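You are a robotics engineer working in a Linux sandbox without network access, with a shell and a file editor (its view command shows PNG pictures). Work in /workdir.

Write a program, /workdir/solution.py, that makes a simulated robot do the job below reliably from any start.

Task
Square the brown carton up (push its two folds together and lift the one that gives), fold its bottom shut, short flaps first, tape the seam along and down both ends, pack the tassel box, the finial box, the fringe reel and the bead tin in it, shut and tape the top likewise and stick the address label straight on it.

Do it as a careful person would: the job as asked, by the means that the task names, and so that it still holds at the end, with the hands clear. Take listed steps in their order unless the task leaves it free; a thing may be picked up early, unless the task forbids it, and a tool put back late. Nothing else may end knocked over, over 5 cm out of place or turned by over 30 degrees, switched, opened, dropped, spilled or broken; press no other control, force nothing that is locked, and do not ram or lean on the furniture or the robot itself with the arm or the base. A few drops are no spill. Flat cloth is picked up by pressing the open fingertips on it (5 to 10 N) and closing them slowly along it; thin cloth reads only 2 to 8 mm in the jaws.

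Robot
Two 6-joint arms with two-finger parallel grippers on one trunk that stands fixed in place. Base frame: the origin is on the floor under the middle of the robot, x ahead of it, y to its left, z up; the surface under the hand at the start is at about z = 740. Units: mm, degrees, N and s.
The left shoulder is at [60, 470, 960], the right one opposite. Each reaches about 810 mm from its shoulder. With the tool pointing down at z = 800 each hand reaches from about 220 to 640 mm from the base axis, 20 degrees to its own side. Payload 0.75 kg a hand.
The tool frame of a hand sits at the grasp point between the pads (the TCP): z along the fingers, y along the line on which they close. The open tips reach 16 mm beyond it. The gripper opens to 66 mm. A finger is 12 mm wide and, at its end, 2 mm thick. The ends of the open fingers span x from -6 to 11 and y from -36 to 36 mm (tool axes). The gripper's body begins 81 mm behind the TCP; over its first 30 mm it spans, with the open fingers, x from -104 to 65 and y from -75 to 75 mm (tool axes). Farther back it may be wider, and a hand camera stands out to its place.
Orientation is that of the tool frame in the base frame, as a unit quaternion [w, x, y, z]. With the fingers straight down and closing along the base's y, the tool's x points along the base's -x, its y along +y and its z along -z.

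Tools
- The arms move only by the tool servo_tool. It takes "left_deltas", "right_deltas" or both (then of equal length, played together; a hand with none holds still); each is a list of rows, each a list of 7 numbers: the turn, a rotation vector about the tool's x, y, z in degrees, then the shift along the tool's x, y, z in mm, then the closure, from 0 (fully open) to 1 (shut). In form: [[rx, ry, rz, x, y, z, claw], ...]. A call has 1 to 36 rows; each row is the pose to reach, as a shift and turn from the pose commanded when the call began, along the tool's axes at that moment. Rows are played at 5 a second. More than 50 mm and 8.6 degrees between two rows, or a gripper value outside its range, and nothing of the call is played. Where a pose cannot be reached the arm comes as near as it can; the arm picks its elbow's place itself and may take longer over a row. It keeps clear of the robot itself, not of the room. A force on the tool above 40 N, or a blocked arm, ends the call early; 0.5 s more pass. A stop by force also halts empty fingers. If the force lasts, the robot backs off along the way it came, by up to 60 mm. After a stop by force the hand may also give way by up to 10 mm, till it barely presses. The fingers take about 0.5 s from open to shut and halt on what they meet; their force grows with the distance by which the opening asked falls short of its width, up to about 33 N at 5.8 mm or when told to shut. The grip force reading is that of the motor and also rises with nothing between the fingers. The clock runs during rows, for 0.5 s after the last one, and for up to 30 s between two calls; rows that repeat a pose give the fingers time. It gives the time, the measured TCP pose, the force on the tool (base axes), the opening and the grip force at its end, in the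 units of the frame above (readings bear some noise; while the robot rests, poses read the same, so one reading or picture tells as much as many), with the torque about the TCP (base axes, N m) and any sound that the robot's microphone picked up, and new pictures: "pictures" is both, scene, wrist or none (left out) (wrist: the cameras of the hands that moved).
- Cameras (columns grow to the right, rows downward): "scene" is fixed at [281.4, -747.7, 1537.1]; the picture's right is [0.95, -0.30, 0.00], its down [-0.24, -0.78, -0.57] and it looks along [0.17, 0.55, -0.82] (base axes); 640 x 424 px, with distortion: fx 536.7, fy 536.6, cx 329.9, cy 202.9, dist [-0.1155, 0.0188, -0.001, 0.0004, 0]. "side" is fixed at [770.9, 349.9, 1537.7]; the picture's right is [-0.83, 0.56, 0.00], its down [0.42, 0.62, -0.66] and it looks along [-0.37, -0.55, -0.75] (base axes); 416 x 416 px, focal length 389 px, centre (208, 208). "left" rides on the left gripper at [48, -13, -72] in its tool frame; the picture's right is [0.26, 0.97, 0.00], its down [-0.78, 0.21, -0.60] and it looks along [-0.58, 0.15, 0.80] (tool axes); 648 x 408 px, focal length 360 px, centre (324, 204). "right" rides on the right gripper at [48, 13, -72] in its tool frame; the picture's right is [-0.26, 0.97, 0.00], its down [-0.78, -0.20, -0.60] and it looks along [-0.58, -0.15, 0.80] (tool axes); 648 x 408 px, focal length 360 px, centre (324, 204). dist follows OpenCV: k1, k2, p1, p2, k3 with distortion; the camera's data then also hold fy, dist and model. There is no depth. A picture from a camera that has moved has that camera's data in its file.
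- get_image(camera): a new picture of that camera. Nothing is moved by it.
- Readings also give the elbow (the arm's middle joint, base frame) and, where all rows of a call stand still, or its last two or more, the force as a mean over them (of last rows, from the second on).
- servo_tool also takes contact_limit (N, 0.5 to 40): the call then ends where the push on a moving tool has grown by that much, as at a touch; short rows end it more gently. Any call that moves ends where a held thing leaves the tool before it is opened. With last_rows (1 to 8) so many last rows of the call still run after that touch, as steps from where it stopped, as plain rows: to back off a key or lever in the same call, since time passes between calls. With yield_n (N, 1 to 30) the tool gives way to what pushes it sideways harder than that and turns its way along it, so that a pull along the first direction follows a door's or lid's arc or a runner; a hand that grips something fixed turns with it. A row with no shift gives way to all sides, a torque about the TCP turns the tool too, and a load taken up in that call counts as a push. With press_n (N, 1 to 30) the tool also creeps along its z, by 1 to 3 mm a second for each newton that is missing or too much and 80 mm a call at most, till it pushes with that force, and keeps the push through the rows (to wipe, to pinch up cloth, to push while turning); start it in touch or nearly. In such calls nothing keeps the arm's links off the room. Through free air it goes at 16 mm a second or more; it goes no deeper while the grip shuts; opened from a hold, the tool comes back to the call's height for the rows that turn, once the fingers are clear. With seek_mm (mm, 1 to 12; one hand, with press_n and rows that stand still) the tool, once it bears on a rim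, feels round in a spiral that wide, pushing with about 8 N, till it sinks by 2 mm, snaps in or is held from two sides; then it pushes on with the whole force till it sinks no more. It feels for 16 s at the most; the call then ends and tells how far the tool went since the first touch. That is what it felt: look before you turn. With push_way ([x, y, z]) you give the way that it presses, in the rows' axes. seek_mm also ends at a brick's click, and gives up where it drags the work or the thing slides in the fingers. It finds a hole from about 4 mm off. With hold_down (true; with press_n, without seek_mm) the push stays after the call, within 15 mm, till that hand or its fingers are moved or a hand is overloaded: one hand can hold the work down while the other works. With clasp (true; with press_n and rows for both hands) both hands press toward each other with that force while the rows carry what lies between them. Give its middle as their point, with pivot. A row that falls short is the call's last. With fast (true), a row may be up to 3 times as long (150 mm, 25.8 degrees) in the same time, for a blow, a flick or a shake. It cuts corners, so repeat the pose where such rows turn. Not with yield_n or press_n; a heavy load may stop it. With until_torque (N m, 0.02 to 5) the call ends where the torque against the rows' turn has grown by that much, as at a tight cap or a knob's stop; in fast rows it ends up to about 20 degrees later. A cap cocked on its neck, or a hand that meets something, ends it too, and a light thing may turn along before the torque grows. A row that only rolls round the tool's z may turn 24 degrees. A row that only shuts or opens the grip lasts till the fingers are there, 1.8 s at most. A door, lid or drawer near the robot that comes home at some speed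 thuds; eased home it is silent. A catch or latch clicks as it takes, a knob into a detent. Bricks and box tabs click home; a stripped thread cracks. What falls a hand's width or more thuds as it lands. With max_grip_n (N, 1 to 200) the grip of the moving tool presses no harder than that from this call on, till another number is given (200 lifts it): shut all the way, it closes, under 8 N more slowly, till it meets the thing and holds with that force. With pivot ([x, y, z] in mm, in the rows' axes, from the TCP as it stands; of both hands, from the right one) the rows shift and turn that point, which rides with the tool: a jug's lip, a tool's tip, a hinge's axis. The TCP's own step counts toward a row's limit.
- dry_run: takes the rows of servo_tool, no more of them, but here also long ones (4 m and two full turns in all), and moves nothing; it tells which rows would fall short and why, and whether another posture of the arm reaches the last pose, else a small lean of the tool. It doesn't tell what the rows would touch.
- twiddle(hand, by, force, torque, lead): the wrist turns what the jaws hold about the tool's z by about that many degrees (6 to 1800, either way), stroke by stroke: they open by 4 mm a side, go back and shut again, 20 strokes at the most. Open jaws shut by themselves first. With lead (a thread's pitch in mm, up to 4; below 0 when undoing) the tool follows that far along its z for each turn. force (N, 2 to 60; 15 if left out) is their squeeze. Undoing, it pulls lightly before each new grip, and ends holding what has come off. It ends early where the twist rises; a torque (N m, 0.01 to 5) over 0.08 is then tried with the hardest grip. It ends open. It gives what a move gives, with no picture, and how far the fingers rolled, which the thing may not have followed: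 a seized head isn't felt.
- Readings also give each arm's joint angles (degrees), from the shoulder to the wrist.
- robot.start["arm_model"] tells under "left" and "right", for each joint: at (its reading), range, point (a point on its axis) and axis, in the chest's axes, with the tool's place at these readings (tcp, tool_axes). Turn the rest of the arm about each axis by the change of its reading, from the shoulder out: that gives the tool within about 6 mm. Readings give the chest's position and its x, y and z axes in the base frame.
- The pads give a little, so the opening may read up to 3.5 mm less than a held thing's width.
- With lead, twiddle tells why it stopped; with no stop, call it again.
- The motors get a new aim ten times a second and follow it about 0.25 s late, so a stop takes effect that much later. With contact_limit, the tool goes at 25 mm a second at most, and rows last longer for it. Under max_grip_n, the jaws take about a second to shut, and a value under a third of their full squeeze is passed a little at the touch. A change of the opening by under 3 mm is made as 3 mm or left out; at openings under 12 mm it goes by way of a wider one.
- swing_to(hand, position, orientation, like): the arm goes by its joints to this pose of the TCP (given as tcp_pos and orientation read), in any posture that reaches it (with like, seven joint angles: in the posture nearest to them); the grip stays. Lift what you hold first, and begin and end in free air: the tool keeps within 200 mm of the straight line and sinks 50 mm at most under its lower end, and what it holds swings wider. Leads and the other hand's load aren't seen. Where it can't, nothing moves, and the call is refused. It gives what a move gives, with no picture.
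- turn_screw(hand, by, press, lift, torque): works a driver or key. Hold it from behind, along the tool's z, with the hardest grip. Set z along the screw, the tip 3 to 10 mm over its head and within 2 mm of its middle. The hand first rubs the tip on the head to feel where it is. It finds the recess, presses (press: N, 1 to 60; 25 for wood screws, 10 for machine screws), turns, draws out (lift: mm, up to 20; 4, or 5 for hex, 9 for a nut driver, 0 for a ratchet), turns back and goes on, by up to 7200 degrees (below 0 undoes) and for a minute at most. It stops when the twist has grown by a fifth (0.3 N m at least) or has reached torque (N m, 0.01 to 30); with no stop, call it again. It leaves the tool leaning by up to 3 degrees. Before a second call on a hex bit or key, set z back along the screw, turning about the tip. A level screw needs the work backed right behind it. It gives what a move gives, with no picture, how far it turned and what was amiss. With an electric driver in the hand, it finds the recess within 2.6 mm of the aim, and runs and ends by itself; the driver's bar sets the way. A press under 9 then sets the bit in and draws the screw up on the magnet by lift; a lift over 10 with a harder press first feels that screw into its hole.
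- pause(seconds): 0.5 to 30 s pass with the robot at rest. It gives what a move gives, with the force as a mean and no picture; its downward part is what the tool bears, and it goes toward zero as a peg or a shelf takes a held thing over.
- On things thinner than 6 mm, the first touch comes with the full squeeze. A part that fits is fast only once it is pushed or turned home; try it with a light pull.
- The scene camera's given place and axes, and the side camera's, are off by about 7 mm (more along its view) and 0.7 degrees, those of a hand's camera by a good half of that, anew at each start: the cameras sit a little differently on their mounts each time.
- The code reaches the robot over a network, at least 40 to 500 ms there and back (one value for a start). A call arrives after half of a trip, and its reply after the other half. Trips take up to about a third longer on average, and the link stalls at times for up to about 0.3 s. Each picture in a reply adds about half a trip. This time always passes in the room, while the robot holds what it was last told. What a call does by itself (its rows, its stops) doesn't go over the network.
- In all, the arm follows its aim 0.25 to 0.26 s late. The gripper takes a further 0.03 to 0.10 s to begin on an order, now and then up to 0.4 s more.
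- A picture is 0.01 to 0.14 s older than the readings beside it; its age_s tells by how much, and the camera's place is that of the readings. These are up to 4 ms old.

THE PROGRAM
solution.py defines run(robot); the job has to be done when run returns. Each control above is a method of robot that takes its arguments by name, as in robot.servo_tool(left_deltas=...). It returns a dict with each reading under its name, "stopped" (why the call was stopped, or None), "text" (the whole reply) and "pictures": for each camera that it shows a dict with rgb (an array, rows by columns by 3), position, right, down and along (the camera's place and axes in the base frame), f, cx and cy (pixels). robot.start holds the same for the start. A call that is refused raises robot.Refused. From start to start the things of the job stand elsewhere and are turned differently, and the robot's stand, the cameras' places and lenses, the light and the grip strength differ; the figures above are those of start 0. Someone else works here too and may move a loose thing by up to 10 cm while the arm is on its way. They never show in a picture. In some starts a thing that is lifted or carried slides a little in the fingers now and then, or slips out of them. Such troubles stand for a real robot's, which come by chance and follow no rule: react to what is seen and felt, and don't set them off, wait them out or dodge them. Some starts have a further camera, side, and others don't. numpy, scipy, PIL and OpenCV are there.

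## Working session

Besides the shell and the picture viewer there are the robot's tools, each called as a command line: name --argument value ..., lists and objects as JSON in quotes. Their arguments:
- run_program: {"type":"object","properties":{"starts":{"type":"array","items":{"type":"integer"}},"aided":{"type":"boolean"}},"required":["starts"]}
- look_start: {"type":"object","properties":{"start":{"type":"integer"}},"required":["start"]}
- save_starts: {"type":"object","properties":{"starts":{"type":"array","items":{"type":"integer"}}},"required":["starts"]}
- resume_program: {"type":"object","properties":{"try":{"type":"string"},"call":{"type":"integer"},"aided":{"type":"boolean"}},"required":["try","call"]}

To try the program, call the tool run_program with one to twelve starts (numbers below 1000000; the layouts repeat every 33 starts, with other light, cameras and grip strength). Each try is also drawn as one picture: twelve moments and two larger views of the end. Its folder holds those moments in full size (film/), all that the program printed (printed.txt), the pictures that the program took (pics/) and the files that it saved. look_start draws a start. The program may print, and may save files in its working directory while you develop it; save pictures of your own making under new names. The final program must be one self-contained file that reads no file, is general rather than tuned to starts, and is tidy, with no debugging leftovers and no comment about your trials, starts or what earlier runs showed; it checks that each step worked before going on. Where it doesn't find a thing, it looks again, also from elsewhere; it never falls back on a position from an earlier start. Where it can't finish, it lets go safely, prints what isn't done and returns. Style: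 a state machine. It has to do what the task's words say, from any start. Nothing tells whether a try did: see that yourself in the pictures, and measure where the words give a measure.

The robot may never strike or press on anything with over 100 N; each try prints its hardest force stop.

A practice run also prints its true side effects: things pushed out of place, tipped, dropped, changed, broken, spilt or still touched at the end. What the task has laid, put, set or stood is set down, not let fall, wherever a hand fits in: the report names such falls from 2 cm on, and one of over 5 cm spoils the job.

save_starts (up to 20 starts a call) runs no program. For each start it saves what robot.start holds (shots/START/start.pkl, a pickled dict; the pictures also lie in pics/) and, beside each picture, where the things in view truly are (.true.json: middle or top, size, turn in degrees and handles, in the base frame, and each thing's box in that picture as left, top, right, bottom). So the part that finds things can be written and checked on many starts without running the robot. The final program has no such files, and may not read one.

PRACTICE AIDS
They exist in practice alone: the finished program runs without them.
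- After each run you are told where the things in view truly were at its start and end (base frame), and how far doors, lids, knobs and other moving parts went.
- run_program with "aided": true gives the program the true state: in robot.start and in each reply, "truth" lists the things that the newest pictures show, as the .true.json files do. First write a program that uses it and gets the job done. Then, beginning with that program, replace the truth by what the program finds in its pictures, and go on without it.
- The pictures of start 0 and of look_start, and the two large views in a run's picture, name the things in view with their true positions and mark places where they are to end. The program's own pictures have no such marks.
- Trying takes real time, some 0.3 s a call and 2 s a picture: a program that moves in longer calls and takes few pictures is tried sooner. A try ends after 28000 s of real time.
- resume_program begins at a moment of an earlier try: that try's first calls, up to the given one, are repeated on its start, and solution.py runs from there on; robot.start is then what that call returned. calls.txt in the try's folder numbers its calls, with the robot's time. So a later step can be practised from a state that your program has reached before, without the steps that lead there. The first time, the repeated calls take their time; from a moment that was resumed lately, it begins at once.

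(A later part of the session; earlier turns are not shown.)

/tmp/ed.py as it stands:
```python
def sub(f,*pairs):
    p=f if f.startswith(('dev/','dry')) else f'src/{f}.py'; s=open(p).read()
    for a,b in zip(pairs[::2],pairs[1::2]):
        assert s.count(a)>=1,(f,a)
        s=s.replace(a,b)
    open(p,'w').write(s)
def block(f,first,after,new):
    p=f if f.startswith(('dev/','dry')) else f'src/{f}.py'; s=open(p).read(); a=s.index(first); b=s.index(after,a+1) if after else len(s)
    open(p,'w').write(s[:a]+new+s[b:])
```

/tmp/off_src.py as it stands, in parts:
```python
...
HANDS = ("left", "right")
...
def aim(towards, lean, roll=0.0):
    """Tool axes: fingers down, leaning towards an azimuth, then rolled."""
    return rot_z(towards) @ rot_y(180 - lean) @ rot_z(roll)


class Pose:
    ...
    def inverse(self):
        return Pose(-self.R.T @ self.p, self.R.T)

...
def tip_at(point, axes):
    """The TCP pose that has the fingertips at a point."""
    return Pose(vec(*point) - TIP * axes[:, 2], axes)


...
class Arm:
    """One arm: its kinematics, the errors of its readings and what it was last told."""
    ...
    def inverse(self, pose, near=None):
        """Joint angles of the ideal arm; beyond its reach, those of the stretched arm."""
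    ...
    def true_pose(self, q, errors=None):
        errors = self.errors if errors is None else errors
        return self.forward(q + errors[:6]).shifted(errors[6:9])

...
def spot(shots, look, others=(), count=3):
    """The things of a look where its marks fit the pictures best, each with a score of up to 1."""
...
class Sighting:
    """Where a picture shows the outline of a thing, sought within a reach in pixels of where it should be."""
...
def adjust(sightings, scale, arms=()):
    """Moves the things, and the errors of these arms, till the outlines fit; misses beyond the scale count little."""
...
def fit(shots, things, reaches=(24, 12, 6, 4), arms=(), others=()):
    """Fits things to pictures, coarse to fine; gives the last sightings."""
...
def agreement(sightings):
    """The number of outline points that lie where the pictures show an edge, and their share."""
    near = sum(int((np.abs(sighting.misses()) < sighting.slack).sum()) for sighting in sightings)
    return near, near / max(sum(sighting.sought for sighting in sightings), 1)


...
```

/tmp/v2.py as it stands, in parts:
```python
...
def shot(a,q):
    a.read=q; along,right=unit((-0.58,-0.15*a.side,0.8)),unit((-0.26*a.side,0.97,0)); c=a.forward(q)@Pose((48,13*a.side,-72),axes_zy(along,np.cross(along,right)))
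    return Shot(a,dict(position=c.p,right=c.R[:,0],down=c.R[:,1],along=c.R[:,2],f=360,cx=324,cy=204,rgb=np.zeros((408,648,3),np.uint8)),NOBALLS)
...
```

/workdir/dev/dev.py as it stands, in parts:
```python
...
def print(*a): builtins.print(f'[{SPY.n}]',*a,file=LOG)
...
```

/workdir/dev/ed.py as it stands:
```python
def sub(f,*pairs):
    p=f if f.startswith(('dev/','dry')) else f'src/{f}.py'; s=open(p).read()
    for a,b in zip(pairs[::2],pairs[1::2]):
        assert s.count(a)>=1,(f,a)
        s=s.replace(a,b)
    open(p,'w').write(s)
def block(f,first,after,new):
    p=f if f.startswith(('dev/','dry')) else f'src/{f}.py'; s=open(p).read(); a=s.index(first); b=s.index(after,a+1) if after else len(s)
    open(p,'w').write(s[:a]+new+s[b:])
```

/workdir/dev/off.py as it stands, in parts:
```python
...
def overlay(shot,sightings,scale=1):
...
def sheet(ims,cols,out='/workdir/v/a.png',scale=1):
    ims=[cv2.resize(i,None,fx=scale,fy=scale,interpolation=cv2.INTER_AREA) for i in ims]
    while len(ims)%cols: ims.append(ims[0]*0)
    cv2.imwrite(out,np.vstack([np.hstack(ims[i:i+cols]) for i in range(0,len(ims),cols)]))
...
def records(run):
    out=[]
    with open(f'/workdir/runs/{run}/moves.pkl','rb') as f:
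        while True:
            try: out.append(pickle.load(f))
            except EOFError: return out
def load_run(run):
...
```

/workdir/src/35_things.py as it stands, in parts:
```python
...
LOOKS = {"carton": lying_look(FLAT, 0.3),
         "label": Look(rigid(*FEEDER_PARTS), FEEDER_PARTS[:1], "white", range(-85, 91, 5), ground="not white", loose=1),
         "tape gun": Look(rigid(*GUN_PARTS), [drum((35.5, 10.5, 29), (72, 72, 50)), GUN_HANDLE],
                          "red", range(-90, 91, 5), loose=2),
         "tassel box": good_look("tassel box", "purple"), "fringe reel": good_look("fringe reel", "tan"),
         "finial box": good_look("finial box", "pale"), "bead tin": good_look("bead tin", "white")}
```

View /workdir/runs/082_start85/film.png

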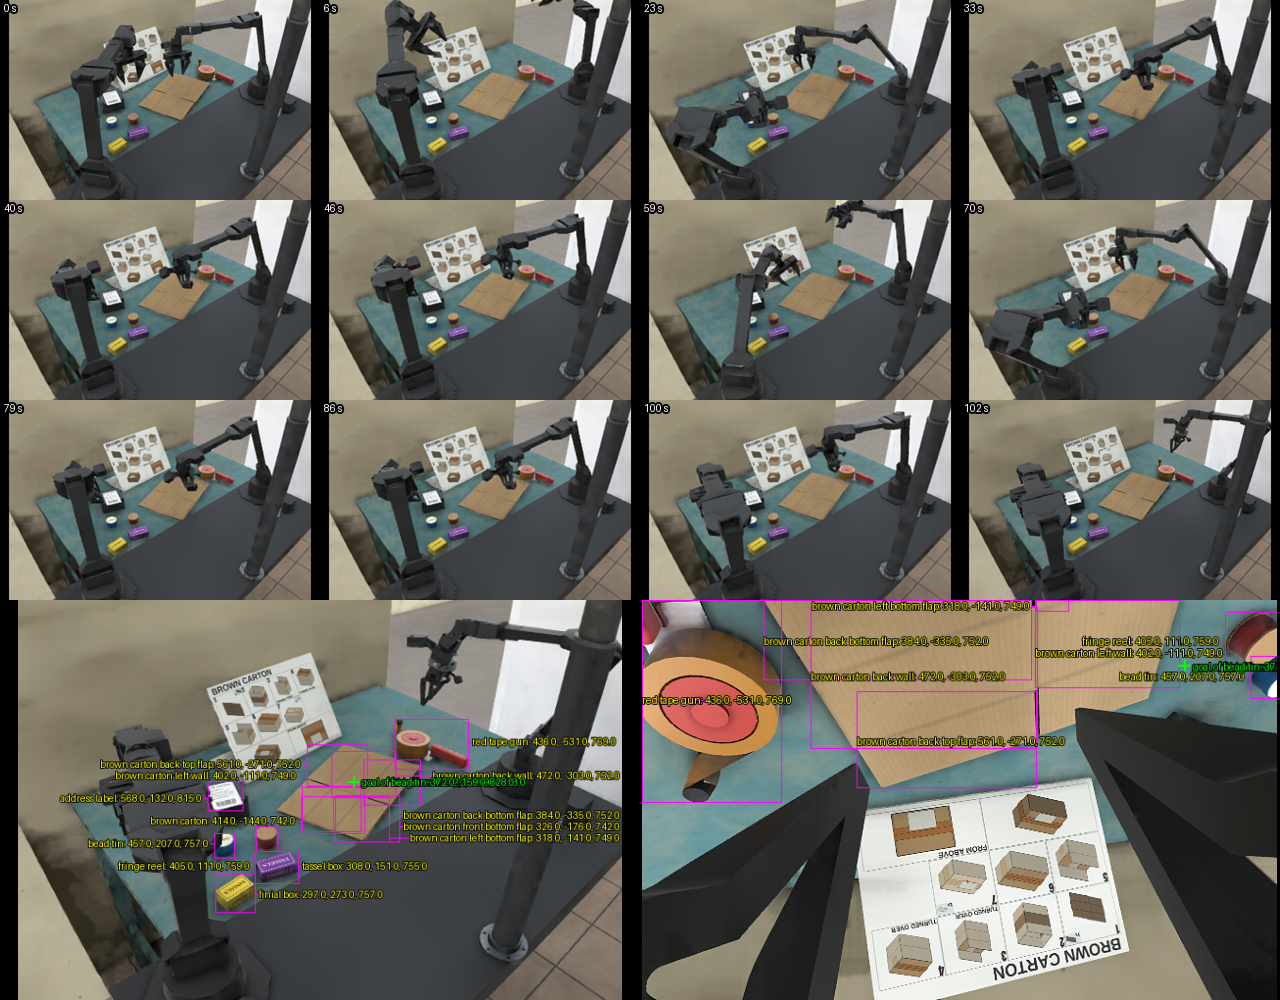

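```bash
cd /workdir; cat dev/off.py; cat src/30_seeing.py; ls runs/082_start85/pics | head -8
```

```text
# offline: loads the sources
import glob,pickle,json,sys,time
_src=''.join(open(f).read()+'\n' for f in sorted(glob.glob('/workdir/src/[1-8]*.py')))
open('/tmp/off_src.py','w').write(_src); exec(compile(_src,'/tmp/off_src.py','exec'))
np.set_printoptions(precision=1,suppress=True,linewidth=220)
def overlay(shot,sightings,scale=1):
    im=np.ascontiguousarray((shot.rgb[:,:,::-1]*255).astype(np.uint8)); im[~shot.free]//=2
    im=cv2.resize(im,None,fx=scale,fy=scale,interpolation=cv2.INTER_CUBIC)
    for s in sightings:
        if s.shot is not shot or not len(s.found): continue
        P=shot.project(s.points(np.vstack(s.thing.parts())))
        for p,q,m in zip(P,s.found,s.misses()):
            a,b=[tuple(np.round(((x+.5)*scale-.5)*4).astype(int).tolist()) for x in(p,q)]
            cv2.line(im,a,b,(0,0,255),1,shift=2); cv2.circle(im,a,4,(0,255,0) if abs(m)<2 else (0,0,255),-1,shift=2)
    return im
def sheet(ims,cols,out='/workdir/v/a.png',scale=1):
    ims=[cv2.resize(i,None,fx=scale,fy=scale,interpolation=cv2.INTER_AREA) for i in ims]
    while len(ims)%cols: ims.append(ims[0]*0)
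    cv2.imwrite(out,np.vstack([np.hstack(ims[i:i+cols]) for i in range(0,len(ims),cols)]))
NOBALLS=(np.zeros((0,3)),np.zeros(0))
def survey(s,run=54):
    out,T=pickle.load(open(f'/workdir/runs/{run:03d}_start{s}/survey.pkl','rb')); arms={h:Arm(h) for h in HANDS}; shots=[]
    for h,q,p,oq,_ in out:
        a=arms[h]; a.read=q; o=arms[HANDS[h=='left']]; shots.append(Shot(a,p,o.balls(oq)))
    return arms,shots,T
STARTS=(18,1,4,6,7,9,20,21)
def calibrated(s):
    arms,shots,T=survey(s); E,V=pickle.load(open('/tmp/cal54.pkl','rb'))[s]
    for h in HANDS: arms[h].errors=E[h].copy()
    return arms,shots,T,V
TN={'label':'address label','carton':'brown carton','tape gun':'red tape gun',**{g:g for g in GOODS}}
def report(th,T):
    o=[]
    for n,t in th.items():
        if TN[n] not in T: continue
        u=T[TN[n]]; dy=wrap(t.values[2]-u['yaw']-{'carton':180,'label':90}.get(n,0),180 if 'box' in n else 360) if t.spread[2]>1 else 0
        o.append(f'{n[:4]} {t.values[0]-u["centre"][0]:.0f} {t.values[1]-u["centre"][1]:.0f} {dy:.1f}')
    return ' | '.join(o)
from PIL import Image
def look_of(k): return LOOKS[k[1]] if k[0]=='LOOKS' else globals()[k[0]](*k[1:])
def records(run):
    out=[]
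    with open(f'/workdir/runs/{run}/moves.pkl','rb') as f:
        while True:
            try: out.append(pickle.load(f))
            except EOFError: return out
def load_run(run):
    "shots by call number, and the 'see' records"
    R=records(run); shots={}
    J={tuple(json.load(open(f))['position']):f for f in sorted(glob.glob(f'/workdir/runs/{run}/pics/*.json')) if f.endswith(('left.json','right.json')) and 'true' not in f}
    K=np.array(list(J)); F=list(J.values())
    class Lazy(dict):
        def __missing__(s,n):
            _,_,h,q,e,p,balls,T=next(r for r in R if r[0]=='shot' and r[1]==n)
            a=Arm(h); a.read=q; a.errors=e.copy(); f=F[np.argmin(np.abs(K-p['position']).sum(1))]
            sh=Shot(a,dict(p,rgb=np.array(Image.open(f[:-4]+'png').convert('RGB'))),balls); sh.truth=T; sh.file=f[:-4]+'png'; s[n]=sh; return sh
    return Lazy(),[r for r in R if r[0]=='see']
def others_of(see):
    o=[]
    for k,v in see[6].values():
        t=Thing(look_of(k),*v[:3]); t.values=v.copy(); o.append(t)
    return o
def wire(im,shot,parts,c=(0,255,255)):
    for part in parts:
        cv2.polylines(im,[cv2.convexHull(np.round(shot.project(part)).astype(np.int32))],True,c,1)
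    return im
# ---------------------------------------------------------------- seeing
# A thing is a set of convex parts. It is first spotted by its colour; then its outline is fitted to the pictures.

FINGERS_IN_VIEW = (((0, 78), (212, 78), (240, 115), (232, 155), (105, 408), (0, 408)),
                   ((408, 185), (425, 146), (458, 143), (648, 232), (648, 408), (428, 408)))  # open; left camera
TINTS = {"table": ((110, 205), (0.06, 0.52), 0.08), "tan": ((17, 47), (0.2, 0.6), 0.25),
         "purple": ((235, 320), (0.12, 1), 0.12), "yellow": ((45, 75), (0.15, 1), 0.2),
         "red": ((335, 14), (0.25, 1), 0.2)}  # hue, saturation, least value
ERROR_SPREAD = vec(1.5, 0.6, 0.6, 3, 1.2, 1.5, 5, 5, 3, 3, 3, 3, 0.3, 0.3, 0.3)
CELL = 2.5  # of the map of the table
MAP = np.stack(np.meshgrid(np.arange(130, 830, CELL), np.arange(-880, 520, CELL), 0.0), -1)[:, :, 0]


def covered(size, parts, margin=0):
    """The mask that convex sets of pixels cover."""
    mask = np.zeros(size, np.uint8)
    for pixels in parts:
        cv2.fillConvexPoly(mask, cv2.convexHull(np.round(np.clip(pixels, -9e3, 9e3) * 8).astype(np.int32)), 1, shift=3)
    return cv2.dilate(mask, np.ones((2 * margin + 1,) * 2, np.uint8)) > 0


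def sample(image, pixels, order=0, outside=0):
    return map_coordinates(image, [pixels[..., 1], pixels[..., 0]], order=order, cval=outside)


class Shot:
    """A picture of a hand's camera."""

    def __init__(self, arm, picture, other_balls):
        self.arm, self.joints = arm, arm.read
        axes = np.column_stack([picture[name] for name in ("right", "down", "along")])
        self.mount = arm.forward(arm.read).inverse() @ Pose(picture["position"], axes)
        self.focal, self.centre = picture["f"], vec(picture["cx"], picture["cy"]) - 0.5
        self.rgb = cv2.GaussianBlur(np.float32(picture["rgb"]) / 255, (0, 0), 0.7)
        self.hsv = cv2.cvtColor(self.rgb, cv2.COLOR_RGB2HSV)
        self.size = self.rgb.shape[:2]
        fingers = covered(self.size, [vec(*corners) for corners in FINGERS_IN_VIEW])[:, ::-arm.side]
        other_arm = self.cover([block(middle, [1.8 * radius] * 3) for middle, radius in zip(*other_balls)], 6)
        self.free = ~fingers & ~other_arm

    def camera(self):
        errors = self.arm.errors
        return self.arm.true_pose(self.joints) @ Pose(self.mount.p + errors[9:12], turn(errors[12:]) @ self.mount.R)

    def depth(self, points):
        return self.camera().inverse()(points)[..., 2]

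    def project(self, points, camera=None):
        local = (camera or self.camera()).inverse()(points)
        return self.focal * local[..., :2] / np.maximum(local[..., 2:], 20) + self.centre

    def cover(self, parts, margin=0):
        camera = self.camera()
        ahead = [part for part in parts if camera.inverse()(part)[:, 2].max() > 30]
        return covered(self.size, [self.project(part, camera) for part in ahead], margin)

    def shows(self, point):
        return self.depth(point) > 30 and sample(self.free, self.project(block(point, (90, 90, 0)))).all()

    def colours(self, pixels):
        return np.stack([sample(self.rgb[..., channel], pixels, 1) for channel in range(3)], -1)

    def tinted(self, tint):
        hue, saturation, value = np.moveaxis(self.hsv, 2, 0)
        if tint == "white":
            table = np.median(np.append(value[self.tinted("table")], 0.6))
            return (value > 0.45 + 0.55 * table) & (saturation < 0.25)
        if tint == "not white":
            return ~self.tinted("white")
        if tint == "pale":  # glare bleaches yellow
            return self.tinted("white") | self.tinted("yellow")
        (low, high), (weakest, strongest), darkest = TINTS[tint]
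        of_hue = (hue - low) % 360 <= (high - low) % 360
        return of_hue & (saturation >= weakest) & (saturation <= strongest) & (value >= darkest)

    def beside(self, things):
        """Where the picture is free of the robot and of these things."""
        return self.free & ~self.cover([part for thing in things for part in thing.parts()], 3)


class Look:
    """How a kind of thing shows.

    Its shape gives convex parts for x, y, yaw and `more` values, each a usual value and its spread; the last `loose`
    parts are too rough to be fitted. It is spotted by marks of a tint on a ground, at one of its yaws.
    `up` tells which side of it is up.
    """

    def __init__(self, shape, marks, tint, yaws, more=(), ground="table", loose=0, up=None):
        self.shape, self.marks, self.tint, self.yaws = shape, marks, tint, yaws
        self.more, self.ground, self.loose, self.up = np.reshape(more, (-1, 2)), ground, loose, up


class Thing:
    """A thing of some look at some place."""

    def __init__(self, look, x, y, yaw):
        self.look = look
        self.guess = vec(x, y, yaw, *look.more[:, 0])
        self.spread = vec(100, 100, 30 if len(look.yaws) > 1 else 0.01, *look.more[:, 1])
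        self.values = self.guess.copy()

    def parts(self):
        return self.look.shape(*self.values)

    @property
    def place(self):
        return on_table(*self.values[:3])


def on_table(x, y, yaw):
    return Pose((x, y, TABLE), rot_z(yaw))


def rigid(*parts):
    """The shape of a thing whose parts are given round the middle of its foot."""
    return lambda x, y, yaw: [on_table(x, y, yaw)(part) for part in parts]


def tint_maps(shots, height, tints, others):
    """For the map's cells at a height: whether any picture shows them, and the share in which they have each tint."""
    counts, *votes = np.zeros((1 + len(tints), *MAP.shape[:2]), np.float32)
    for shot in shots:
        pixels = shot.project(MAP + height * UP)
        seen = sample(shot.beside(others), pixels) & (shot.depth(MAP + height * UP) > 30)
        counts += seen
        for tint, vote in zip(tints, votes):
            vote += seen & sample(shot.tinted(tint), pixels)
    return [np.minimum(counts, 1), *(vote / np.maximum(counts, 1) for vote in votes)]


def spot(shots, look, others=(), count=3):
    """The things of a look where its marks fit the pictures best, each with a score of up to 1."""
    def mean(image, mask):
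        return cv2.filter2D(image, -1, mask / mask.sum(), borderType=cv2.BORDER_CONSTANT)

    height = TABLE + np.mean([mark[:, 2].max() for mark in look.marks])
    seen, own, ground = tint_maps(shots, height, (look.tint, look.ground), others)
    half = int(max(np.linalg.norm(mark[:, :2], axis=1).max() for mark in look.marks) / CELL) + 9
    scores = []
    for yaw in look.yaws:
        outline = [(mark @ rot_z(yaw).T)[:, :2] / CELL + half for mark in look.marks]
        inside, near, far = (covered((2 * half + 1,) * 2, outline, margin) for margin in (0, 2, 7))
        scores.append(mean(own, inside) * mean(ground - own, far & ~near) / np.maximum(mean(seen, far & ~near), 0.5))
    best, found = np.max(scores, axis=0), []
    for _ in range(count):
        _, score, _, (column, row) = cv2.minMaxLoc(best)
        yaw = look.yaws[np.argmax([image[row, column] for image in scores])]
        found.append((score, Thing(look, *MAP[row, column, :2], yaw)))
        cv2.circle(best, (column, row), 14, 0, -1)
    return found


class Sighting:
    """Where a picture shows the outline of a thing, sought within a reach in pixels of where it should be."""

    def __init__(self, shot, thing, reach, others=()):
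        self.shot, self.thing = shot, thing
        parts = thing.parts()
        corners = np.vstack(parts)
        pixels, depths = shot.project(corners), shot.depth(corners)
        self.slack = max(2, 1.5 * shot.focal / max(depths.mean(), 100))  # the pixels by which a good fit may miss
        ends, shares, first = [np.zeros((0, 2), int)], [np.zeros(0)], 0
        for part in parts[:len(parts) - thing.look.loose]:
            hull = first + cv2.convexHull(np.float32(pixels[first:first + len(part)]), returnPoints=False).ravel()
            first += len(part)
            for a, b in zip(hull, np.roll(hull, -1)):
                length = np.linalg.norm(pixels[b] - pixels[a])
                if min(depths[[a, b]]) > 50 and length > 3:
                    count = max(int(length / 8), 1)
                    ends.append(np.tile((a, b), (count, 1)))
                    shares.append((np.arange(count) + 0.5) / count)
        self.ends, self.shares = np.vstack(ends), np.concatenate(shares)
        along = pixels[self.ends[:, 1]] - pixels[self.ends[:, 0]]
        self.normals = along[:, ::-1] * (1, -1) / np.linalg.norm(along, axis=1, keepdims=True)
        self.found = shot.project(self.points(corners))
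        free, own = shot.beside(others), shot.cover(parts[:1] if thing.look.tint == "white" else parts)
        self.keep(np.all([sample(free & ~own, self.found + step * self.normals) for step in (2.5, 5)], axis=0))
        self.search(reach, free)

    def keep(self, which):
        self.ends, self.shares, self.normals, self.found = (
            field[which] for field in (self.ends, self.shares, self.normals, self.found))

    def search(self, reach, free):
        """Moves each point to the nearest step from the thing to its ground, and there to the colour between them.

        A point at an edge before some other background neither counts for the thing nor against it.
        """
        shot = self.shot
        ground = shot.tinted("not white" if self.thing.look.tint == "white" else self.thing.look.ground)
        steps = np.arange(-reach - 3, reach + 4)
        lines = self.found[:, None] + (steps[:, None] + 0.5) * self.normals[:, None]
        outside, inside = (sliding_window_view(sample(mask & free, lines), 7, axis=1) for mask in (ground, ~ground))
        edges = inside[..., :3].all(2) & outside[..., 3:].all(2)
        nearest = np.argmin(np.abs(steps[3:-3]) + 1e3 * ~edges, axis=1)
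        within, beyond = (shot.colours(self.found + step * self.normals) for step in (-3, 3))
        plain = np.linalg.norm(within - beyond, axis=1) < 0.12 * np.linalg.norm(within, axis=1)
        self.sought = np.sum(edges.any(1) | plain | outside[:, reach].any(1))
        self.found = self.found + steps[3:-3][nearest, None] * self.normals
        self.keep(edges.any(1))
        fine = np.arange(-3, 3.1, 0.5)
        for _ in range(2):
            lines = self.found[:, None] + fine[:, None] * self.normals[:, None]
            colours = shot.colours(lines)
            step = colours[:, 0] - colours[:, -1]
            share = ((colours - colours[:, -1:]) * step[:, None]).sum(2) / ((step ** 2).sum(1, keepdims=True) + 1e-6)
            self.found = self.found + (np.clip(share, 0, 1).sum(1, keepdims=True) - len(fine) / 2) / 2 * self.normals

    def points(self, corners):
        shares = self.shares[:, None]
        return (1 - shares) * corners[self.ends[:, 0]] + shares * corners[self.ends[:, 1]]

    def misses(self, camera=None, corners=None):
        """By how many pixels the thing's outline lies outside what the picture shows."""
        points = self.points(np.vstack(self.thing.parts()) if corners is None else corners)
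        return ((self.shot.project(points, camera) - self.found) * self.normals).sum(1)


def nudged(values, compute):
    """What is computed with each of the values made a hundredth greater in turn."""
    results = []
    for i in range(len(values)):
        values[i] += 0.01
        results.append(compute())
        values[i] -= 0.01
    return results


def adjust(sightings, scale, arms=()):
    """Moves the things, and the errors of these arms, till the outlines fit; misses beyond the scale count little."""
    sightings = [sighting for sighting in sightings if len(sighting.found)]
    unknowns = {arm: (arm.errors, np.zeros(len(ERROR_SPREAD)), ERROR_SPREAD) for arm in arms}
    unknowns.update({s.thing: (s.thing.values, s.thing.guess, s.thing.spread) for s in sightings})
    if not sightings:
        return
    bounds = np.cumsum([0, *(len(values) for values, _, _ in unknowns.values())])
    columns = {owner: np.arange(low, high) for owner, low, high in zip(unknowns, bounds, bounds[1:])}
    for _ in range(3):
        values, guess, spread = (np.concatenate(field) for field in zip(*unknowns.values()))
        matrix, slope = np.diag(spread ** -2.0), (values - guess) / spread ** 2
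        shapes = {thing: [np.vstack(parts) for parts in (thing.parts(), *nudged(thing.values, thing.parts))]
                  for thing in {s.thing for s in sightings}}
        cameras = {shot: [shot.camera(), *(nudged(shot.arm.errors, shot.camera) if shot.arm in arms else ())]
                   for shot in {s.shot for s in sightings}}
        for s in sightings:
            (camera, *other_cameras), (corners, *other_corners) = cameras[s.shot], shapes[s.thing]
            misses = s.misses(camera, corners)
            changes = 100 * (np.array([*(s.misses(camera, other) for other in other_corners),
                                       *(s.misses(other, corners) for other in other_cameras)]) - misses)
            which = np.r_[columns[s.thing], columns.get(s.shot.arm, np.zeros(0, int))]
            weighted = changes / (1 + (misses / scale) ** 2) / max(scale, 1.5) ** 2
            matrix[np.ix_(which, which)] += weighted @ changes.T
            slope[which] += weighted @ misses
        step = np.linalg.solve(matrix, slope)
        for owner, (values, _, _) in unknowns.items():
            values -= step[columns[owner]]


def fit(shots, things, reaches=(24, 12, 6, 4), arms=(), others=()):
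    """Fits things to pictures, coarse to fine; gives the last sightings."""
    for reach in reaches:
        sightings = [Sighting(shot, thing, reach, [other for other in (*things, *others) if other is not thing])
                     for shot in shots for thing in things]
        adjust(sightings, reach / 4, arms)
    return sightings


def agreement(sightings):
    """The number of outline points that lie where the pictures show an edge, and their share."""
    near = sum(int((np.abs(sighting.misses()) < sighting.slack).sum()) for sighting in sightings)
    return near, near / max(sum(sighting.sought for sighting in sightings), 1)


def locate(shots, looks, others=(), expected=None):
    """The thing of one of these looks that the pictures show, or None; it is first sought where it is expected."""
    def worth(thing):
        near, share = agreement(fit(shots, [thing], (30, 15, 8, 4), others=others))
        return share * min(near / 20, 1) * (abs(thing.values[2] - thing.guess[2]) < 40)

    hoped = [] if expected is None else [Thing(look, *expected) for look in looks]
    rated = [(worth(thing), thing) for thing in hoped]
    if not any(fitting > 0.6 for fitting, _ in rated):
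        spotted = [(worth(thing), score, thing) for look in looks for score, thing in spot(shots, look, others)
                   if score > 0.12]
        rated = [(fitting * score, thing) for fitting, score, thing in spotted if fitting > 0.55]
    return max(rated, key=lambda pair: pair[0], default=(0, None))[1]


def view(arm, eye, target, roll=0.0):
    """The hand's pose that has its camera at the eye, with the target between and above the fingertips."""
    along, right = unit((-0.58, -0.15 * arm.side, 0.8)), unit((-0.26 * arm.side, 0.97, 0))
    mount = Pose((48, 13 * arm.side, -72), axes_zy(along, np.cross(along, right)))
    sight = vec(*target) - vec(*eye)
    outward = heading(azimuth(vec(*target) - arm.shoulder) + roll)
    return Pose(eye, axes_zy(sight, outward + UP)) @ Pose((0, 0, 0), rot_x(-10)) @ mount.inverse()
000_left.json
000_left.png
000_right.json
000_right.png
000_scene.json
000_scene.png
000_side.json
000_side.png
```

```bash
cd /workdir; cat > dev/t11.py <<'EOF'
# t11.py RUN: the survey's calibration, step by step
exec(open('/workdir/dev/off.py').read())
def survey_of(run,first=0):
    S,_=load_run(run); ns=[r[1] for r in records(run) if r[0]=='shot'][first:first+14]
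    arms={h:Arm(h) for h in HANDS}; shots=[S[n] for n in ns]
    for s in shots: s.arm=arms[s.arm.name]
    return arms,shots
if __name__=='__main__':
    arms,shots=survey_of(sys.argv[1]); A=list(arms.values())
    spotted = {name: spot(shots[:4], LOOKS[name], count=1)[0] for name in ("carton", "label", "tassel box", "fringe reel")}
    print({n:(round(s,2),t.values) for n,(s,t) in spotted.items()})
    things = [thing for name, (score, thing) in spotted.items() if name == "carton" or score > 0.45]
    def say(si): print([t.values for t in things],[agreement([s for s in si if s.thing is t]) for t in things]); print(A[0].errors,A[1].errors)
    si=fit(shots[:4], things, (48, 32), A); say(si)
    sheet([overlay(s,si) for s in shots[:4]],2,'/workdir/v/a.png')
    for count in range(4, len(shots) + 1, 2): si=fit(shots[:count], things, (24, 12), A); say(si)
    sheet([overlay(s,si) for s in shots],4,'/workdir/v/b.png',0.6)
EOF
python3 dev/t11.py 082_start85; grep -n "LOOKS" -A12 src/35_things.py | head -60
```

```text
{'carton': (0.31, array([425. , -92.5, 111. ,   2. ])), 'label': (0.87, array([570. , 157.5, -15. ])), 'tassel box': (0.9, array([315. , 167.5,  70. ])), 'fringe reel': (0.89, array([407.5, 132.5,   0. ]))}
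[array([ 432.9, -135. ,  112. ,    1.9]), array([578.9, 146.1, -16.2]), array([319.6, 156.8,  74.1]), array([416.6, 120.4,   0. ])] [(131, np.float64(0.4253246753246753)), (49, np.float64(0.98)), (35, np.float64(0.9459459459459459)), (49, np.float64(0.9423076923076923))]
[-1.1 -0.   0.   1.2 -0.2 -1.4 -0.   0.5  0.  -0.1  0.   0.6  0.   0.   0.1] [-1.  -1.  -1.  -0.5 -1.9 -0.7 -0.  -0.3  2.5  0.4  0.9 -2.2 -0.1 -0.1 -0. ]
[array([ 434.5, -130.6,  111.6,    1.9]), array([579.5, 150.2, -16. ]), array([320.1, 161.6,  75.1]), array([417.5, 124.7,   0. ])] [(139, np.float64(0.45723684210526316)), (48, np.float64(0.96)), (36, np.float64(0.972972972972973)), (50, np.float64(0.9615384615384616))]
[-1.9 -0.   0.1  1.4  0.2 -2.1  0.1  2.1  0.5 -0.5  0.4  1.3  0.   0.   0.1] [-1.6 -1.5 -1.2 -0.2 -1.7 -0.8 -0.1 -1.9  4.   1.2  0.6 -3.7 -0.  -0.1 -0. ]
[array([ 445.2, -126.1,  112.4,    2. ]), array([585.5, 157.4, -15. ]), array([325.8, 164.8,  76.1]), array([423.8, 129.3,   0. ])] [(224, np.float64(0.4266666666666667)), (49, np.float64(0.98)), (38, np.float64(0.9047619047619048)), (49, np.float64(0.7538461538461538))]
[-2.9  0.   0.1  1.6  0.2 -2.2  1.2  1.3  0.7 -0.6  0.5  1.3 -0.   0.1  0.1] [-1.  -1.7 -1.3 -1.7 -2.4 -1.  -1.3 -1.2  4.1  1.3  1.1 -3.4 -0.1 -0.1 -0. ]
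[array([ 428.4, -138. ,  111.5,    2. ]), array([574.9, 142.4, -16. ]), array([315.5, 154.7,  75.1]), array([412.8, 117.5,  -0. ])] [(306, np.float64(0.4315937940761636)), (75, np.float64(0.9615384615384616)), (38, np.float64(0.9047619047619048)), (66, np.float64(0.8148148148148148))]
[-1.7 -0.1  0.   1.6  0.4 -1.9  0.9 -1.4 -0.1  2.2 -0.8  3.2  0.   0.   0.1] [-0.3 -1.4 -1.1 -2.5 -1.9  0.5 -0.9  1.7  2.7  2.2  0.1 -3.6 -0.1 -0.1  0. ]
[array([ 436.6, -138.4,  112.3,    2. ]), array([579.1, 143.6, -15.2]), array([319.6, 152. ,  76.6]), array([417.4, 116.5,   0. ])] [(392, np.float64(0.4419391206313416)), (90, np.float64(0.967741935483871)), (53, np.float64(0.6794871794871795)), (96, np.float64(0.6906474820143885))]
[-2.5 -0.2  0.1  1.5  0.5 -2.   1.7 -6.7 -0.1  2.3 -0.3  3.9  0.2  0.1  0.1] [ 0.2 -0.7 -0.8 -3.1 -2.5 -0.  -1.7  6.9  1.3  1.4  3.2 -0.7 -0.5 -0.2 -0. ]
[array([ 444.6, -138.3,  113.2,    2.2]), array([582.8, 145.9, -14.5]), array([323.6, 151.4,  76.6]), array([421.8, 116.4,   0. ])] [(474, np.float64(0.4619883040935672)), (100, np.float64(0.8403361344537815)), (84, np.float64(0.7706422018348624)), (114, np.float64(0.6785714285714286))]
[ -3.2  -0.2   0.2   1.5   0.3  -2.    1.6 -10.2   1.1   1.8  -0.3   5.3   0.2   0.1   0.1] [-0.6 -0.3 -1.4 -1.5 -2.5  1.3 -1.8 10.4 -0.8 -0.   1.3  1.1 -0.9 -0.9  0. ]
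[array([ 441.9, -138.3,  112.8,    2. ]), array([582.4, 144.1, -15.3]), array([322.6, 152.3,  76.1]), array([420.9, 116.2,   0. ])] [(522, np.float64(0.44125105663567205)), (142, np.float64(0.8819875776397516)), (100, np.float64(0.746268656716418)), (135, np.float64(0.703125))]
[-3.  -0.1  0.1  1.5  0.3 -2.1  1.3 -8.7  0.8  2.5 -1.3  5.   0.   0.1  0.1] [-0.8 -0.2 -1.6 -0.9 -2.   1.7 -1.4  8.9 -1.4 -1.   1.2  0.8 -0.9 -0.8  0.1]
79:LOOKS = {"carton": lying_look(FLAT, 0.3),
80-         "label": Look(rigid(*FEEDER_PARTS), FEEDER_PARTS[:1], "white", range(-85, 91, 5), ground="not white", loose=1),
81-         "tape gun": Look(rigid(*GUN_PARTS), [drum((35.5, 10.5, 29), (72, 72, 50)), GUN_HANDLE],
82-                          "red", range(-90, 91, 5), loose=2),
83-         "tassel box": good_look("tassel box", "purple"), "fringe reel": good_look("fringe reel", "tan"),
84-         "finial box": good_look("finial box", "pale"), "bead tin": good_look("bead tin", "white")}
```

View /workdir/v/a.png

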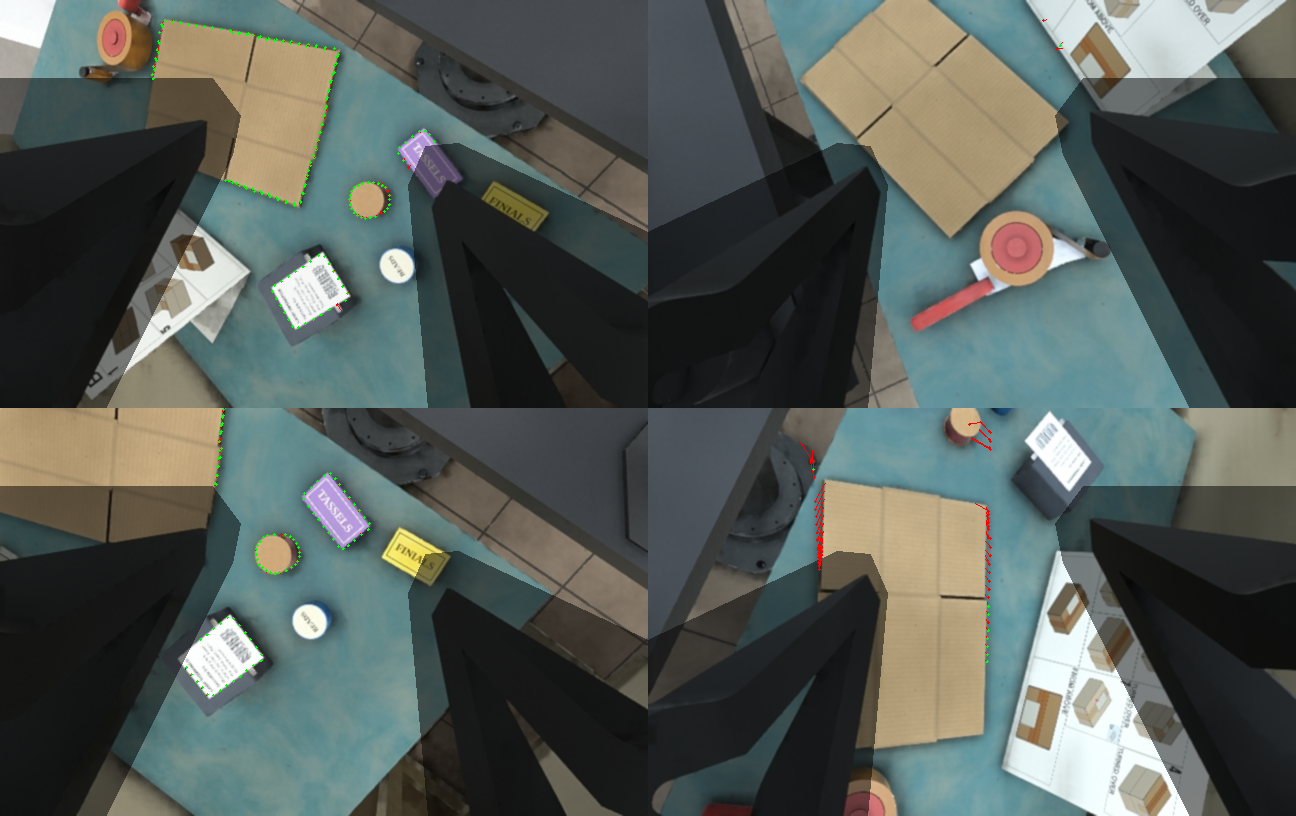

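```bash
cd /workdir; sed -n 30,78p src/35_things.py
```

```text
    return Pose(stance[:3], rot_z(stance[3]) @ rot_x(stance[4]))


def stance_of(up, x, y, yaw, wall=90.0):
    """That of the carton with an end up, or its side: then x, y is the middle of the wall that it lies on."""
    if up in STANDING:
        return vec(x, y, STANDING[up], yaw, 180 * (up == "bottom"))
    c, s = cos_sin(wall)
    return vec(*on_table(x, y, yaw)((-c * WIDTH / 2, 0, CARD + s * WIDTH / 2)), yaw, 90)


def lying_look(wall, spread, bottom=0):
    def shape(x, y, yaw, wall):
        return carton_parts(pose_of(stance_of("side", x, y, yaw, wall)), wall, bottom=[bottom] * 4)

    c, s = cos_sin(wall)
    marks = [block((-c * WIDTH / 2, -bottom / 2, 5), (LENGTH + c * WIDTH, 268 - bottom, 10 + s * WIDTH))]
    return Look(shape, marks, "tan", range(45, 136, 3), [(wall, spread)], up="side")


def standing_look(end, short, far, near, wall=90):
    """The carton with that end up, and its short flaps and each long one there at about these angles."""
    def shape(x, y, yaw, wall, *flaps):
        return carton_parts(Pose((x, y, STANDING[end]), rot_z(yaw)), wall, flaps, [90 * (end == "top")] * 4)

    marks = [block((0, 0, STANDING[end] - TABLE), (LENGTH, WIDTH, 1))]
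    angles = [(wall, 6), (far, 6), (short, 4), (near, 6), (short, 4)]
    return Look(shape, marks, "tan", range(70, 161, 6), angles, up=end)


def sheet_look(height):
    """The label alone, level at a height."""
    sheet = LABEL_SHEET + (height - TABLE) * UP
    return Look(rigid(sheet), [sheet], "white", range(0, 180, 5), ground="not white")


def good_look(name, tint):
    length, width, height = size = GOODS[name]
    part = (block if length > width else drum)((0, 0, height / 2), size)
    if tint == "white":
        part = drum((0, 0, height), (length - 3, width - 3, 0.1))
    return Look(rigid(part), [part], tint, range(0, 180, 10 if length > width else 180))


GUN_HANDLE = np.vstack([block((-91.3, -17, 29), size) for size in ((122.5, 22, 26), (122.5, 16, 32))])
GUN_PARTS = (drum((35.5, 10.5, 29), (108, 108, 49)), GUN_HANDLE, drum((140.5, -49.5, 29), (23.5, 23.5, 52)),
             block((-10, -4, 2), (76, 62, 4)), block((102, -22, 27), (70, 56, 54)))
LABEL_SHEET = block((0, 0, 0), (*LABEL[:2], 0.1))
FEEDER_PARTS = (LABEL_SHEET + LABEL[2] * UP, block((26, 0, LABEL[2] / 2), (118, 120, LABEL[2] - 1)))
```

```bash
cd /workdir; cp src/38_survey.py /tmp/38_old.py; cat > /tmp/e.py <<'EOF'
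exec(open('dev/ed.py').read())
block('38_survey','def calibrate(shots, arms):','    for count in range(4, len(shots) + 1, 2):','''def match_hands(shots, arms):
    """Finds the flat carton in each hand's pictures alone, then the errors that make it one and the same."""
    sightings = []
    for arm in arms:
        arm.errors[:] = 0
        own = [shot for shot in shots if shot.arm is arm]
        carton = spot(own, LOOKS["carton"], count=1)[0][1]
        sightings += fit(own, [carton], (32, 16))
    for sighting in sightings:
        sighting.thing = carton
    for scale in (60, 20, 6):
        adjust(sightings, scale, arms)
    return carton


def calibrate(shots, arms):
    """Finds the errors of the arms' readings: those with which all pictures agree on where the things lie."""
    things = [match_hands(shots[:4], arms)]
    spotted = [spot(shots[:4], LOOKS[name], count=1)[0] for name in ("label", "tassel box", "fringe reel")]
    things += [thing for score, thing in spotted if score > 0.45]
''')
EOF
python3 /tmp/e.py; sed -n '/^def match_hands/,$p' src/38_survey.py
cat > dev/t12.py <<'EOF'
# t12.py globs: calibration on recorded surveys against the one the run had
A0=__import__('sys').argv[1:]; __name__='x'
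exec(open('/workdir/dev/t11.py').read())
for run in sorted(p.split('/')[-1] for g in A0 for p in glob.glob('/workdir/runs/'+g)):
    try: arms,shots=survey_of(run); assert len(shots)==14
    except Exception as e: continue
    later=[r for r in records(run) if r[0]=='shot'][14:]; A=list(arms.values()); t0=time.time()
    ref={h:next((r[4] for r in later if r[2]==h),None) for h in HANDS}
    c=match_hands(shots[:4],A); first=agreement(fit(shots[:4],[c],(6,)))[1]
    try: seen=calibrate(shots,A)
    except Trouble as e: print(run,'FAIL'); continue
    share=agreement([Sighting(s,seen['carton'],6,[t for n,t in seen.items() if n!='carton']) for s in shots])[1]
    d=[]
    for h,a in arms.items():
        q=a.inverse(tip_at((390,-130,800),aim(0,15)))
        if ref[h] is not None: d.append(np.round(a.true_pose(q).p-a.true_pose(q,ref[h]).p,1))
    print(run,f'{first:.2f} {share:.2f}',len(seen),*d,A[0].errors[:6],A[1].errors[:6],f'{time.time()-t0:.0f}s',flush=True)
EOF
(timeout 560 python3 dev/t12.py '082_*' '079_*' > /tmp/o1.txt 2>&1 & timeout 560 python3 dev/t12.py '081_*' '077_*' > /tmp/o2.txt 2>&1; wait); cat /tmp/o1.txt /tmp/o2.txt | sed 's/  */ /g'
```

```text
def match_hands(shots, arms):
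    """Finds the flat carton in each hand's pictures alone, then the errors that make it one and the same."""
    sightings = []
    for arm in arms:
        arm.errors[:] = 0
        own = [shot for shot in shots if shot.arm is arm]
        carton = spot(own, LOOKS["carton"], count=1)[0][1]
        sightings += fit(own, [carton], (32, 16))
    for sighting in sightings:
        sighting.thing = carton
    for scale in (60, 20, 6):
        adjust(sightings, scale, arms)
    return carton


def calibrate(shots, arms):
    """Finds the errors of the arms' readings: those with which all pictures agree on where the things lie."""
    things = [match_hands(shots[:4], arms)]
    spotted = [spot(shots[:4], LOOKS[name], count=1)[0] for name in ("label", "tassel box", "fringe reel")]
    things += [thing for score, thing in spotted if score > 0.45]
    for count in range(4, len(shots) + 1, 2):
        fit(shots[:count], things, (24, 12), arms)
    if agreement(fit(shots, things[:1], (6,), arms, things))[1] < 0.6:
        raise Trouble("the pictures do not agree on a flat carton")
    seen = {"carton": things[0]}
    for name in [name for name in LOOKS if name not in seen]:
        thing = locate([shot for shot in shots if shot.camera().R[2, 2] < -0.75], [LOOKS[name]], list(seen.values()))
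        if thing:
            seen[name] = thing
    fit(shots, list(seen.values()), (6, 4, 4), arms)
    return seen
079_start23 0.89 0.92 7 [ 0. -0.1 -0. ] [-0. -0. -0.] [-0.5 0.1 0.4 1.6 -1.2 -2.8] [ 0.9 0.1 -0.1 -2.7 -0.7 -3.6] 22s
079_start35 0.91 0.90 7 [ 0. -0. 0.] [ 0. -0. 0.] [-0.4 0.1 -0.2 2.3 -1.2 1.8] [ 0.7 -0.3 0.2 -2.6 -0.8 1. ] 23s
079_start37 0.82 0.92 7 [-0. 0. -0.] [ 0. -0. -0.] [-0.1 -0.1 0.2 2.9 -2. 1.6] [-0.1 0.1 0.3 -1.8 1.6 -1.1] 24s
079_start40 0.94 0.92 7 [-0. 0. -0.] [ 0. 0. -0.] [-0.4 -0.1 0.3 1.6 -1.1 -0.6] [-0. -0.4 -0.1 0.1 0.3 1.9] 23s
079_start41 0.92 0.94 7 [0. 0. 0.] [ 0. 0. -0.] [ 1.5 0.3 -0.3 -4.3 -1.7 -1.9] [ 0.8 0. -0.4 -2.2 -1.3 0.4] 22s
079_start48 0.95 0.88 7 [ 0. -0. -0.] [-0. -0. 0.] [-1.2 -0. 0.4 3.5 -0.7 -0.8] [-0.3 -0.4 -0.2 1.5 0.1 2.8] 29s
079_start49 0.93 0.89 7 [0. 0. 0.] [0. 0. 0.1] [-0.9 0. -0. 0.9 1.7 -0.4] [ 1.2 -0.2 -0.2 -1.3 -1.5 1.3] 24s
079_start50 0.97 0.94 6 [-0. -0.1 0. ] [ 0. -0.1 -0. ] [-0.3 0. -0.1 2.9 -1.2 0.2] [-0.8 -0.2 -0. 1.2 1.8 2. ] 22s
079_start64 0.90 0.91 7 [ 0. 0. -0.] [-0. 0. 0.] [ 0.3 0.4 0. -3.7 2.4 0.6] [ 1.1 -0.6 0.4 -0.9 -1.9 3. ] 24s
079_start65 0.95 0.95 7 [-0. -0. 0.] [ 0. -0. 0.] [ 0.7 0.2 -0.3 -3.5 0.8 0.4] [-0.3 -0.6 0. 2.5 -0.3 1.1] 22s
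079_start89 0.90 0.92 7 [ 0. -0.1 0. ] [-0. -0. -0.] [-0.4 0. 0.5 1.6 -1.2 -2.8] [ 1. -0. 0. -2.6 -0.8 -3.8] 22s
079_start95 0.95 0.92 7 [0. 0. 0.] [0. 0. 0.] [ 0.1 0.4 0.2 -1.2 1.6 -1.8] [-0.3 -0.2 0.6 2.9 -0.7 -0.3] 24s
082_start80 0.63 0.62 1 [-21.2 -30.6 8.4] [-4.4 5.4 -2.2] [ 0.6 -1.1 0.3 6.2 -2.5 -2.9] [ 0.8 -0.7 -0.1 0.6 1.9 3. ] 19s
082_start84 0.96 0.92 7 [-0. 0. -0.] [-0. -0. -0.] [ 0.9 0.3 0.1 -1.6 -1.1 0.8] [-0.7 -0.2 0.5 0.9 1.6 -0.9] 23s
082_start85 0.59 0.90 7 [-20.7 3.6 -0.2] [-16.9 -14.7 -3. ] [-1.2 -0.2 0.1 1.5 0.3 -2.2] [-2.3 -0.7 0.2 10.1 -2.3 -1.2] 23s
082_start86 0.97 0.92 7 [ 0. -0. -0.] [-0. -0. 0.] [-1.1 -0.1 0.9 1.6 -0.5 0.3] [ 0.6 -0.2 -0.2 0.3 -1.1 -1.2] 23s
082_start87 0.91 0.92 7 [ 0.1 -0. 0. ] [0.1 0. 0. ] [ 1.9 0.3 -0. -3.9 -1.7 1.6] [ 0.4 0.6 0.6 -2.7 0.3 -3.8] 21s
082_start88 0.97 0.88 7 [ 0. -0. -0.] [ 0.1 -0.1 0. ] [-1.1 0.2 0. 3.3 1.9 -2.2] [ 0.6 0. -0. -1.7 1. -0.4] 25s
082_start90 0.95 0.94 7 [ 0. 0. -0.] [0. 0. 0.] [ 0.6 0.1 -0.2 -0.3 -1.4 -1.9] [ 1.5 -0.1 0.3 -5.4 -0.6 -0.2] 22s
082_start91 0.90 0.91 6 [-0. 0. 0.] [-0. 0. -0.] [-0.5 0.2 0.1 1.9 -2.5 -1.7] [ 0.2 0.4 -0.1 -0.5 -2.9 3.6] 21s
082_start92 0.99 0.92 7 [ 0. -0. -0.] [ 0. -0. -0.] [ 1.3 0.3 -0.4 -1.6 -1.2 -0.7] [-0.8 -0.3 -0. 0.9 2.9 -0.2] 23s
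082_start93 0.96 0.93 7 [0. 0. 0.] [0. 0. 0.1] [ 0.3 0.3 0.1 -1.1 1.4 0.1] [ 0.9 0.7 -0. -2.8 1.1 0.9] 23s
082_start94 0.91 0.91 6 [0. 0. 0.] [0. 0. 0.] [ 0.7 -0.2 0.5 -2.2 0.7 1.7] [ 0.3 0. 0.4 -1. 0.8 -2.6] 22s
082_start96 0.95 0.92 7 [-0. 0. 0.] [-0. 0. -0.] [ 0.1 -0.3 0.4 -0.2 -0.4 1.1] [ 0.9 0.1 -0. -1.7 -1.6 -0.4] 21s
077_start23 0.91 0.92 7 [-0.1 -0. 0. ] [-0.1 -0.1 0. ] [-0.5 0.1 0.4 1.6 -1.2 -2.7] [ 0.9 0. -0.1 -2.7 -0.7 -3.6] 23s
077_start26 0.99 0.95 7 [-0. -0.1 -0. ] [ 0. -0.1 0. ] [ 1.2 0.3 -0.3 -1.6 -1.2 -0.2] [-0.8 -0.3 -0. 0.8 2.9 -0.3] 21s
077_start56 0.83 0.92 7 [-0. -0.1 -0. ] [-0. -0. -0.] [-0.4 -0. 0.4 1.6 -1.2 -3.2] [ 0.9 0. 0. -2.7 -0.9 -3.2] 24s
077_start57 0.96 0.91 7 [-0. -0. -0.] [ 0. -0. -0.] [ 0.6 0.1 -0.2 -0.3 -1.4 -1.7] [ 1.5 -0.2 0.4 -5.4 -0.5 0. ] 25s
077_start58 0.93 0.91 6 [-0.1 -0.1 0. ] [-0. 0. 0.] [-0.7 0.2 0.1 1.9 -2.5 -2. ] [ 0.2 0.3 -0.1 -0.5 -2.9 3.8] 21s
077_start59 0.98 0.94 7 [ 0. -0.2 -0. ] [ 0.1 -0.1 -0. ] [ 1.2 0.3 -0.4 -1.6 -1.2 -0.4] [-0.8 -0.3 -0. 0.9 2.8 -0. ] 23s
077_start60 0.95 0.93 7 [0. 0. 0.] [ 0. 0. -0.] [ 0.3 0.3 0.1 -1.1 1.4 0. ] [ 0.8 0.6 -0. -2.8 1.1 0.4] 25s
077_start61 0.91 0.93 6 [-0. -0. 0.] [-0. -0. -0.] [ 0.7 -0.3 0.4 -2.1 0.8 1.9] [ 0.3 0.2 0.2 -1.1 0.8 -2.7] 21s
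077_start62 0.96 0.91 7 [0. 0. 0.] [ 0. -0. 0.] [ 0.1 0.5 0.1 -1.2 1.7 -2.2] [-0.3 -0.1 0.6 2.8 -0.7 -0.9] 24s
077_start63 0.97 0.95 7 [-0. -0. -0.] [-0. 0. 0.] [ 0. -0.4 0.4 -0.2 -0.4 0.8] [ 0.9 0.3 -0. -1.8 -1.6 -0.2] 22s
081_start49 0.93 0.89 7 [0. 0. 0.] [-0. -0. 0.] [-0.9 0. -0. 0.9 1.7 -0.4] [ 1.2 -0.2 -0.2 -1.3 -1.5 1.3] 22s
081_start66 0.97 0.92 7 [-0. -0. 0.] [-0. -0. -0.] [ 0.1 0.5 -0.2 -1.6 1.2 -0.2] [-0.6 -0.4 0.1 2.6 0.2 0.8] 24s
081_start67 0.95 0.93 6 [-0.1 -0. 0. ] [-0. 0. -0.] [-1.1 0.4 -0.5 3. -0.2 1.7] [ 1.1 -0. -0.7 -3.5 -0.9 1. ] 23s
081_start69 FAIL
081_start71 0.95 0.93 7 [-0.1 0. 0. ] [-0. -0.1 -0. ] [-0.1 0.1 0.3 0.2 -1. -3.3] [ 0.9 -0.1 -0.1 -2.9 -0.1 -1.8] 23s
081_start72 0.93 0.94 7 [0. 0. 0.] [0. 0. 0.] [-0.1 -0.3 0. 1.9 -0.7 0.6] [-1.6 -0.2 -0.1 3.8 1.9 0.8] 24s
081_start75 0.92 0.87 6 [-0. 0. 0.] [ 0. -0.1 0. ] [ 1.2 0.3 -0.2 -1.2 -1.6 -1.5] [-0.1 -0.4 0.3 -1.5 1.9 -0.4] 21s
081_start76 0.95 0.93 7 [ 0. -0.1 -0. ] [ 0.1 -0. 0. ] [-0.6 0.1 -0.4 2.1 -1.1 -1.5] [-1.4 -0.2 -0.1 4.1 -0.6 1.3] 21s
081_start77 0.94 0.90 7 [ 0.3 0. -0. ] [0.1 0. 0. ] [ 1.8 0.4 0.1 -5.9 -0.1 -0.2] [ 0.4 -0.3 -0.5 -1.6 2.3 4.5] 23s
081_start78 0.94 0.93 7 [0.3 0.1 0. ] [ 0.2 -0.1 0.2] [-0. 0.2 0.1 0.1 -1.7 1.4] [-0.4 -0.3 -0.1 1.1 -0.5 4.6] 23s
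081_start79 0.96 0.97 7 [-0. 0. -0.] [-0. -0. -0.] [ 0.1 -0.4 0.4 1.4 -3.3 1. ] [-1.1 -0.5 0.7 1.3 -0.5 0.4] 24s
081_start89 0.91 0.92 7 [-0.1 -0. 0.1] [-0.1 -0.1 0. ] [-0.4 0. 0.5 1.6 -1.2 -2.8] [ 1. -0.1 0.1 -2.6 -0.8 -3.8] 23s
```

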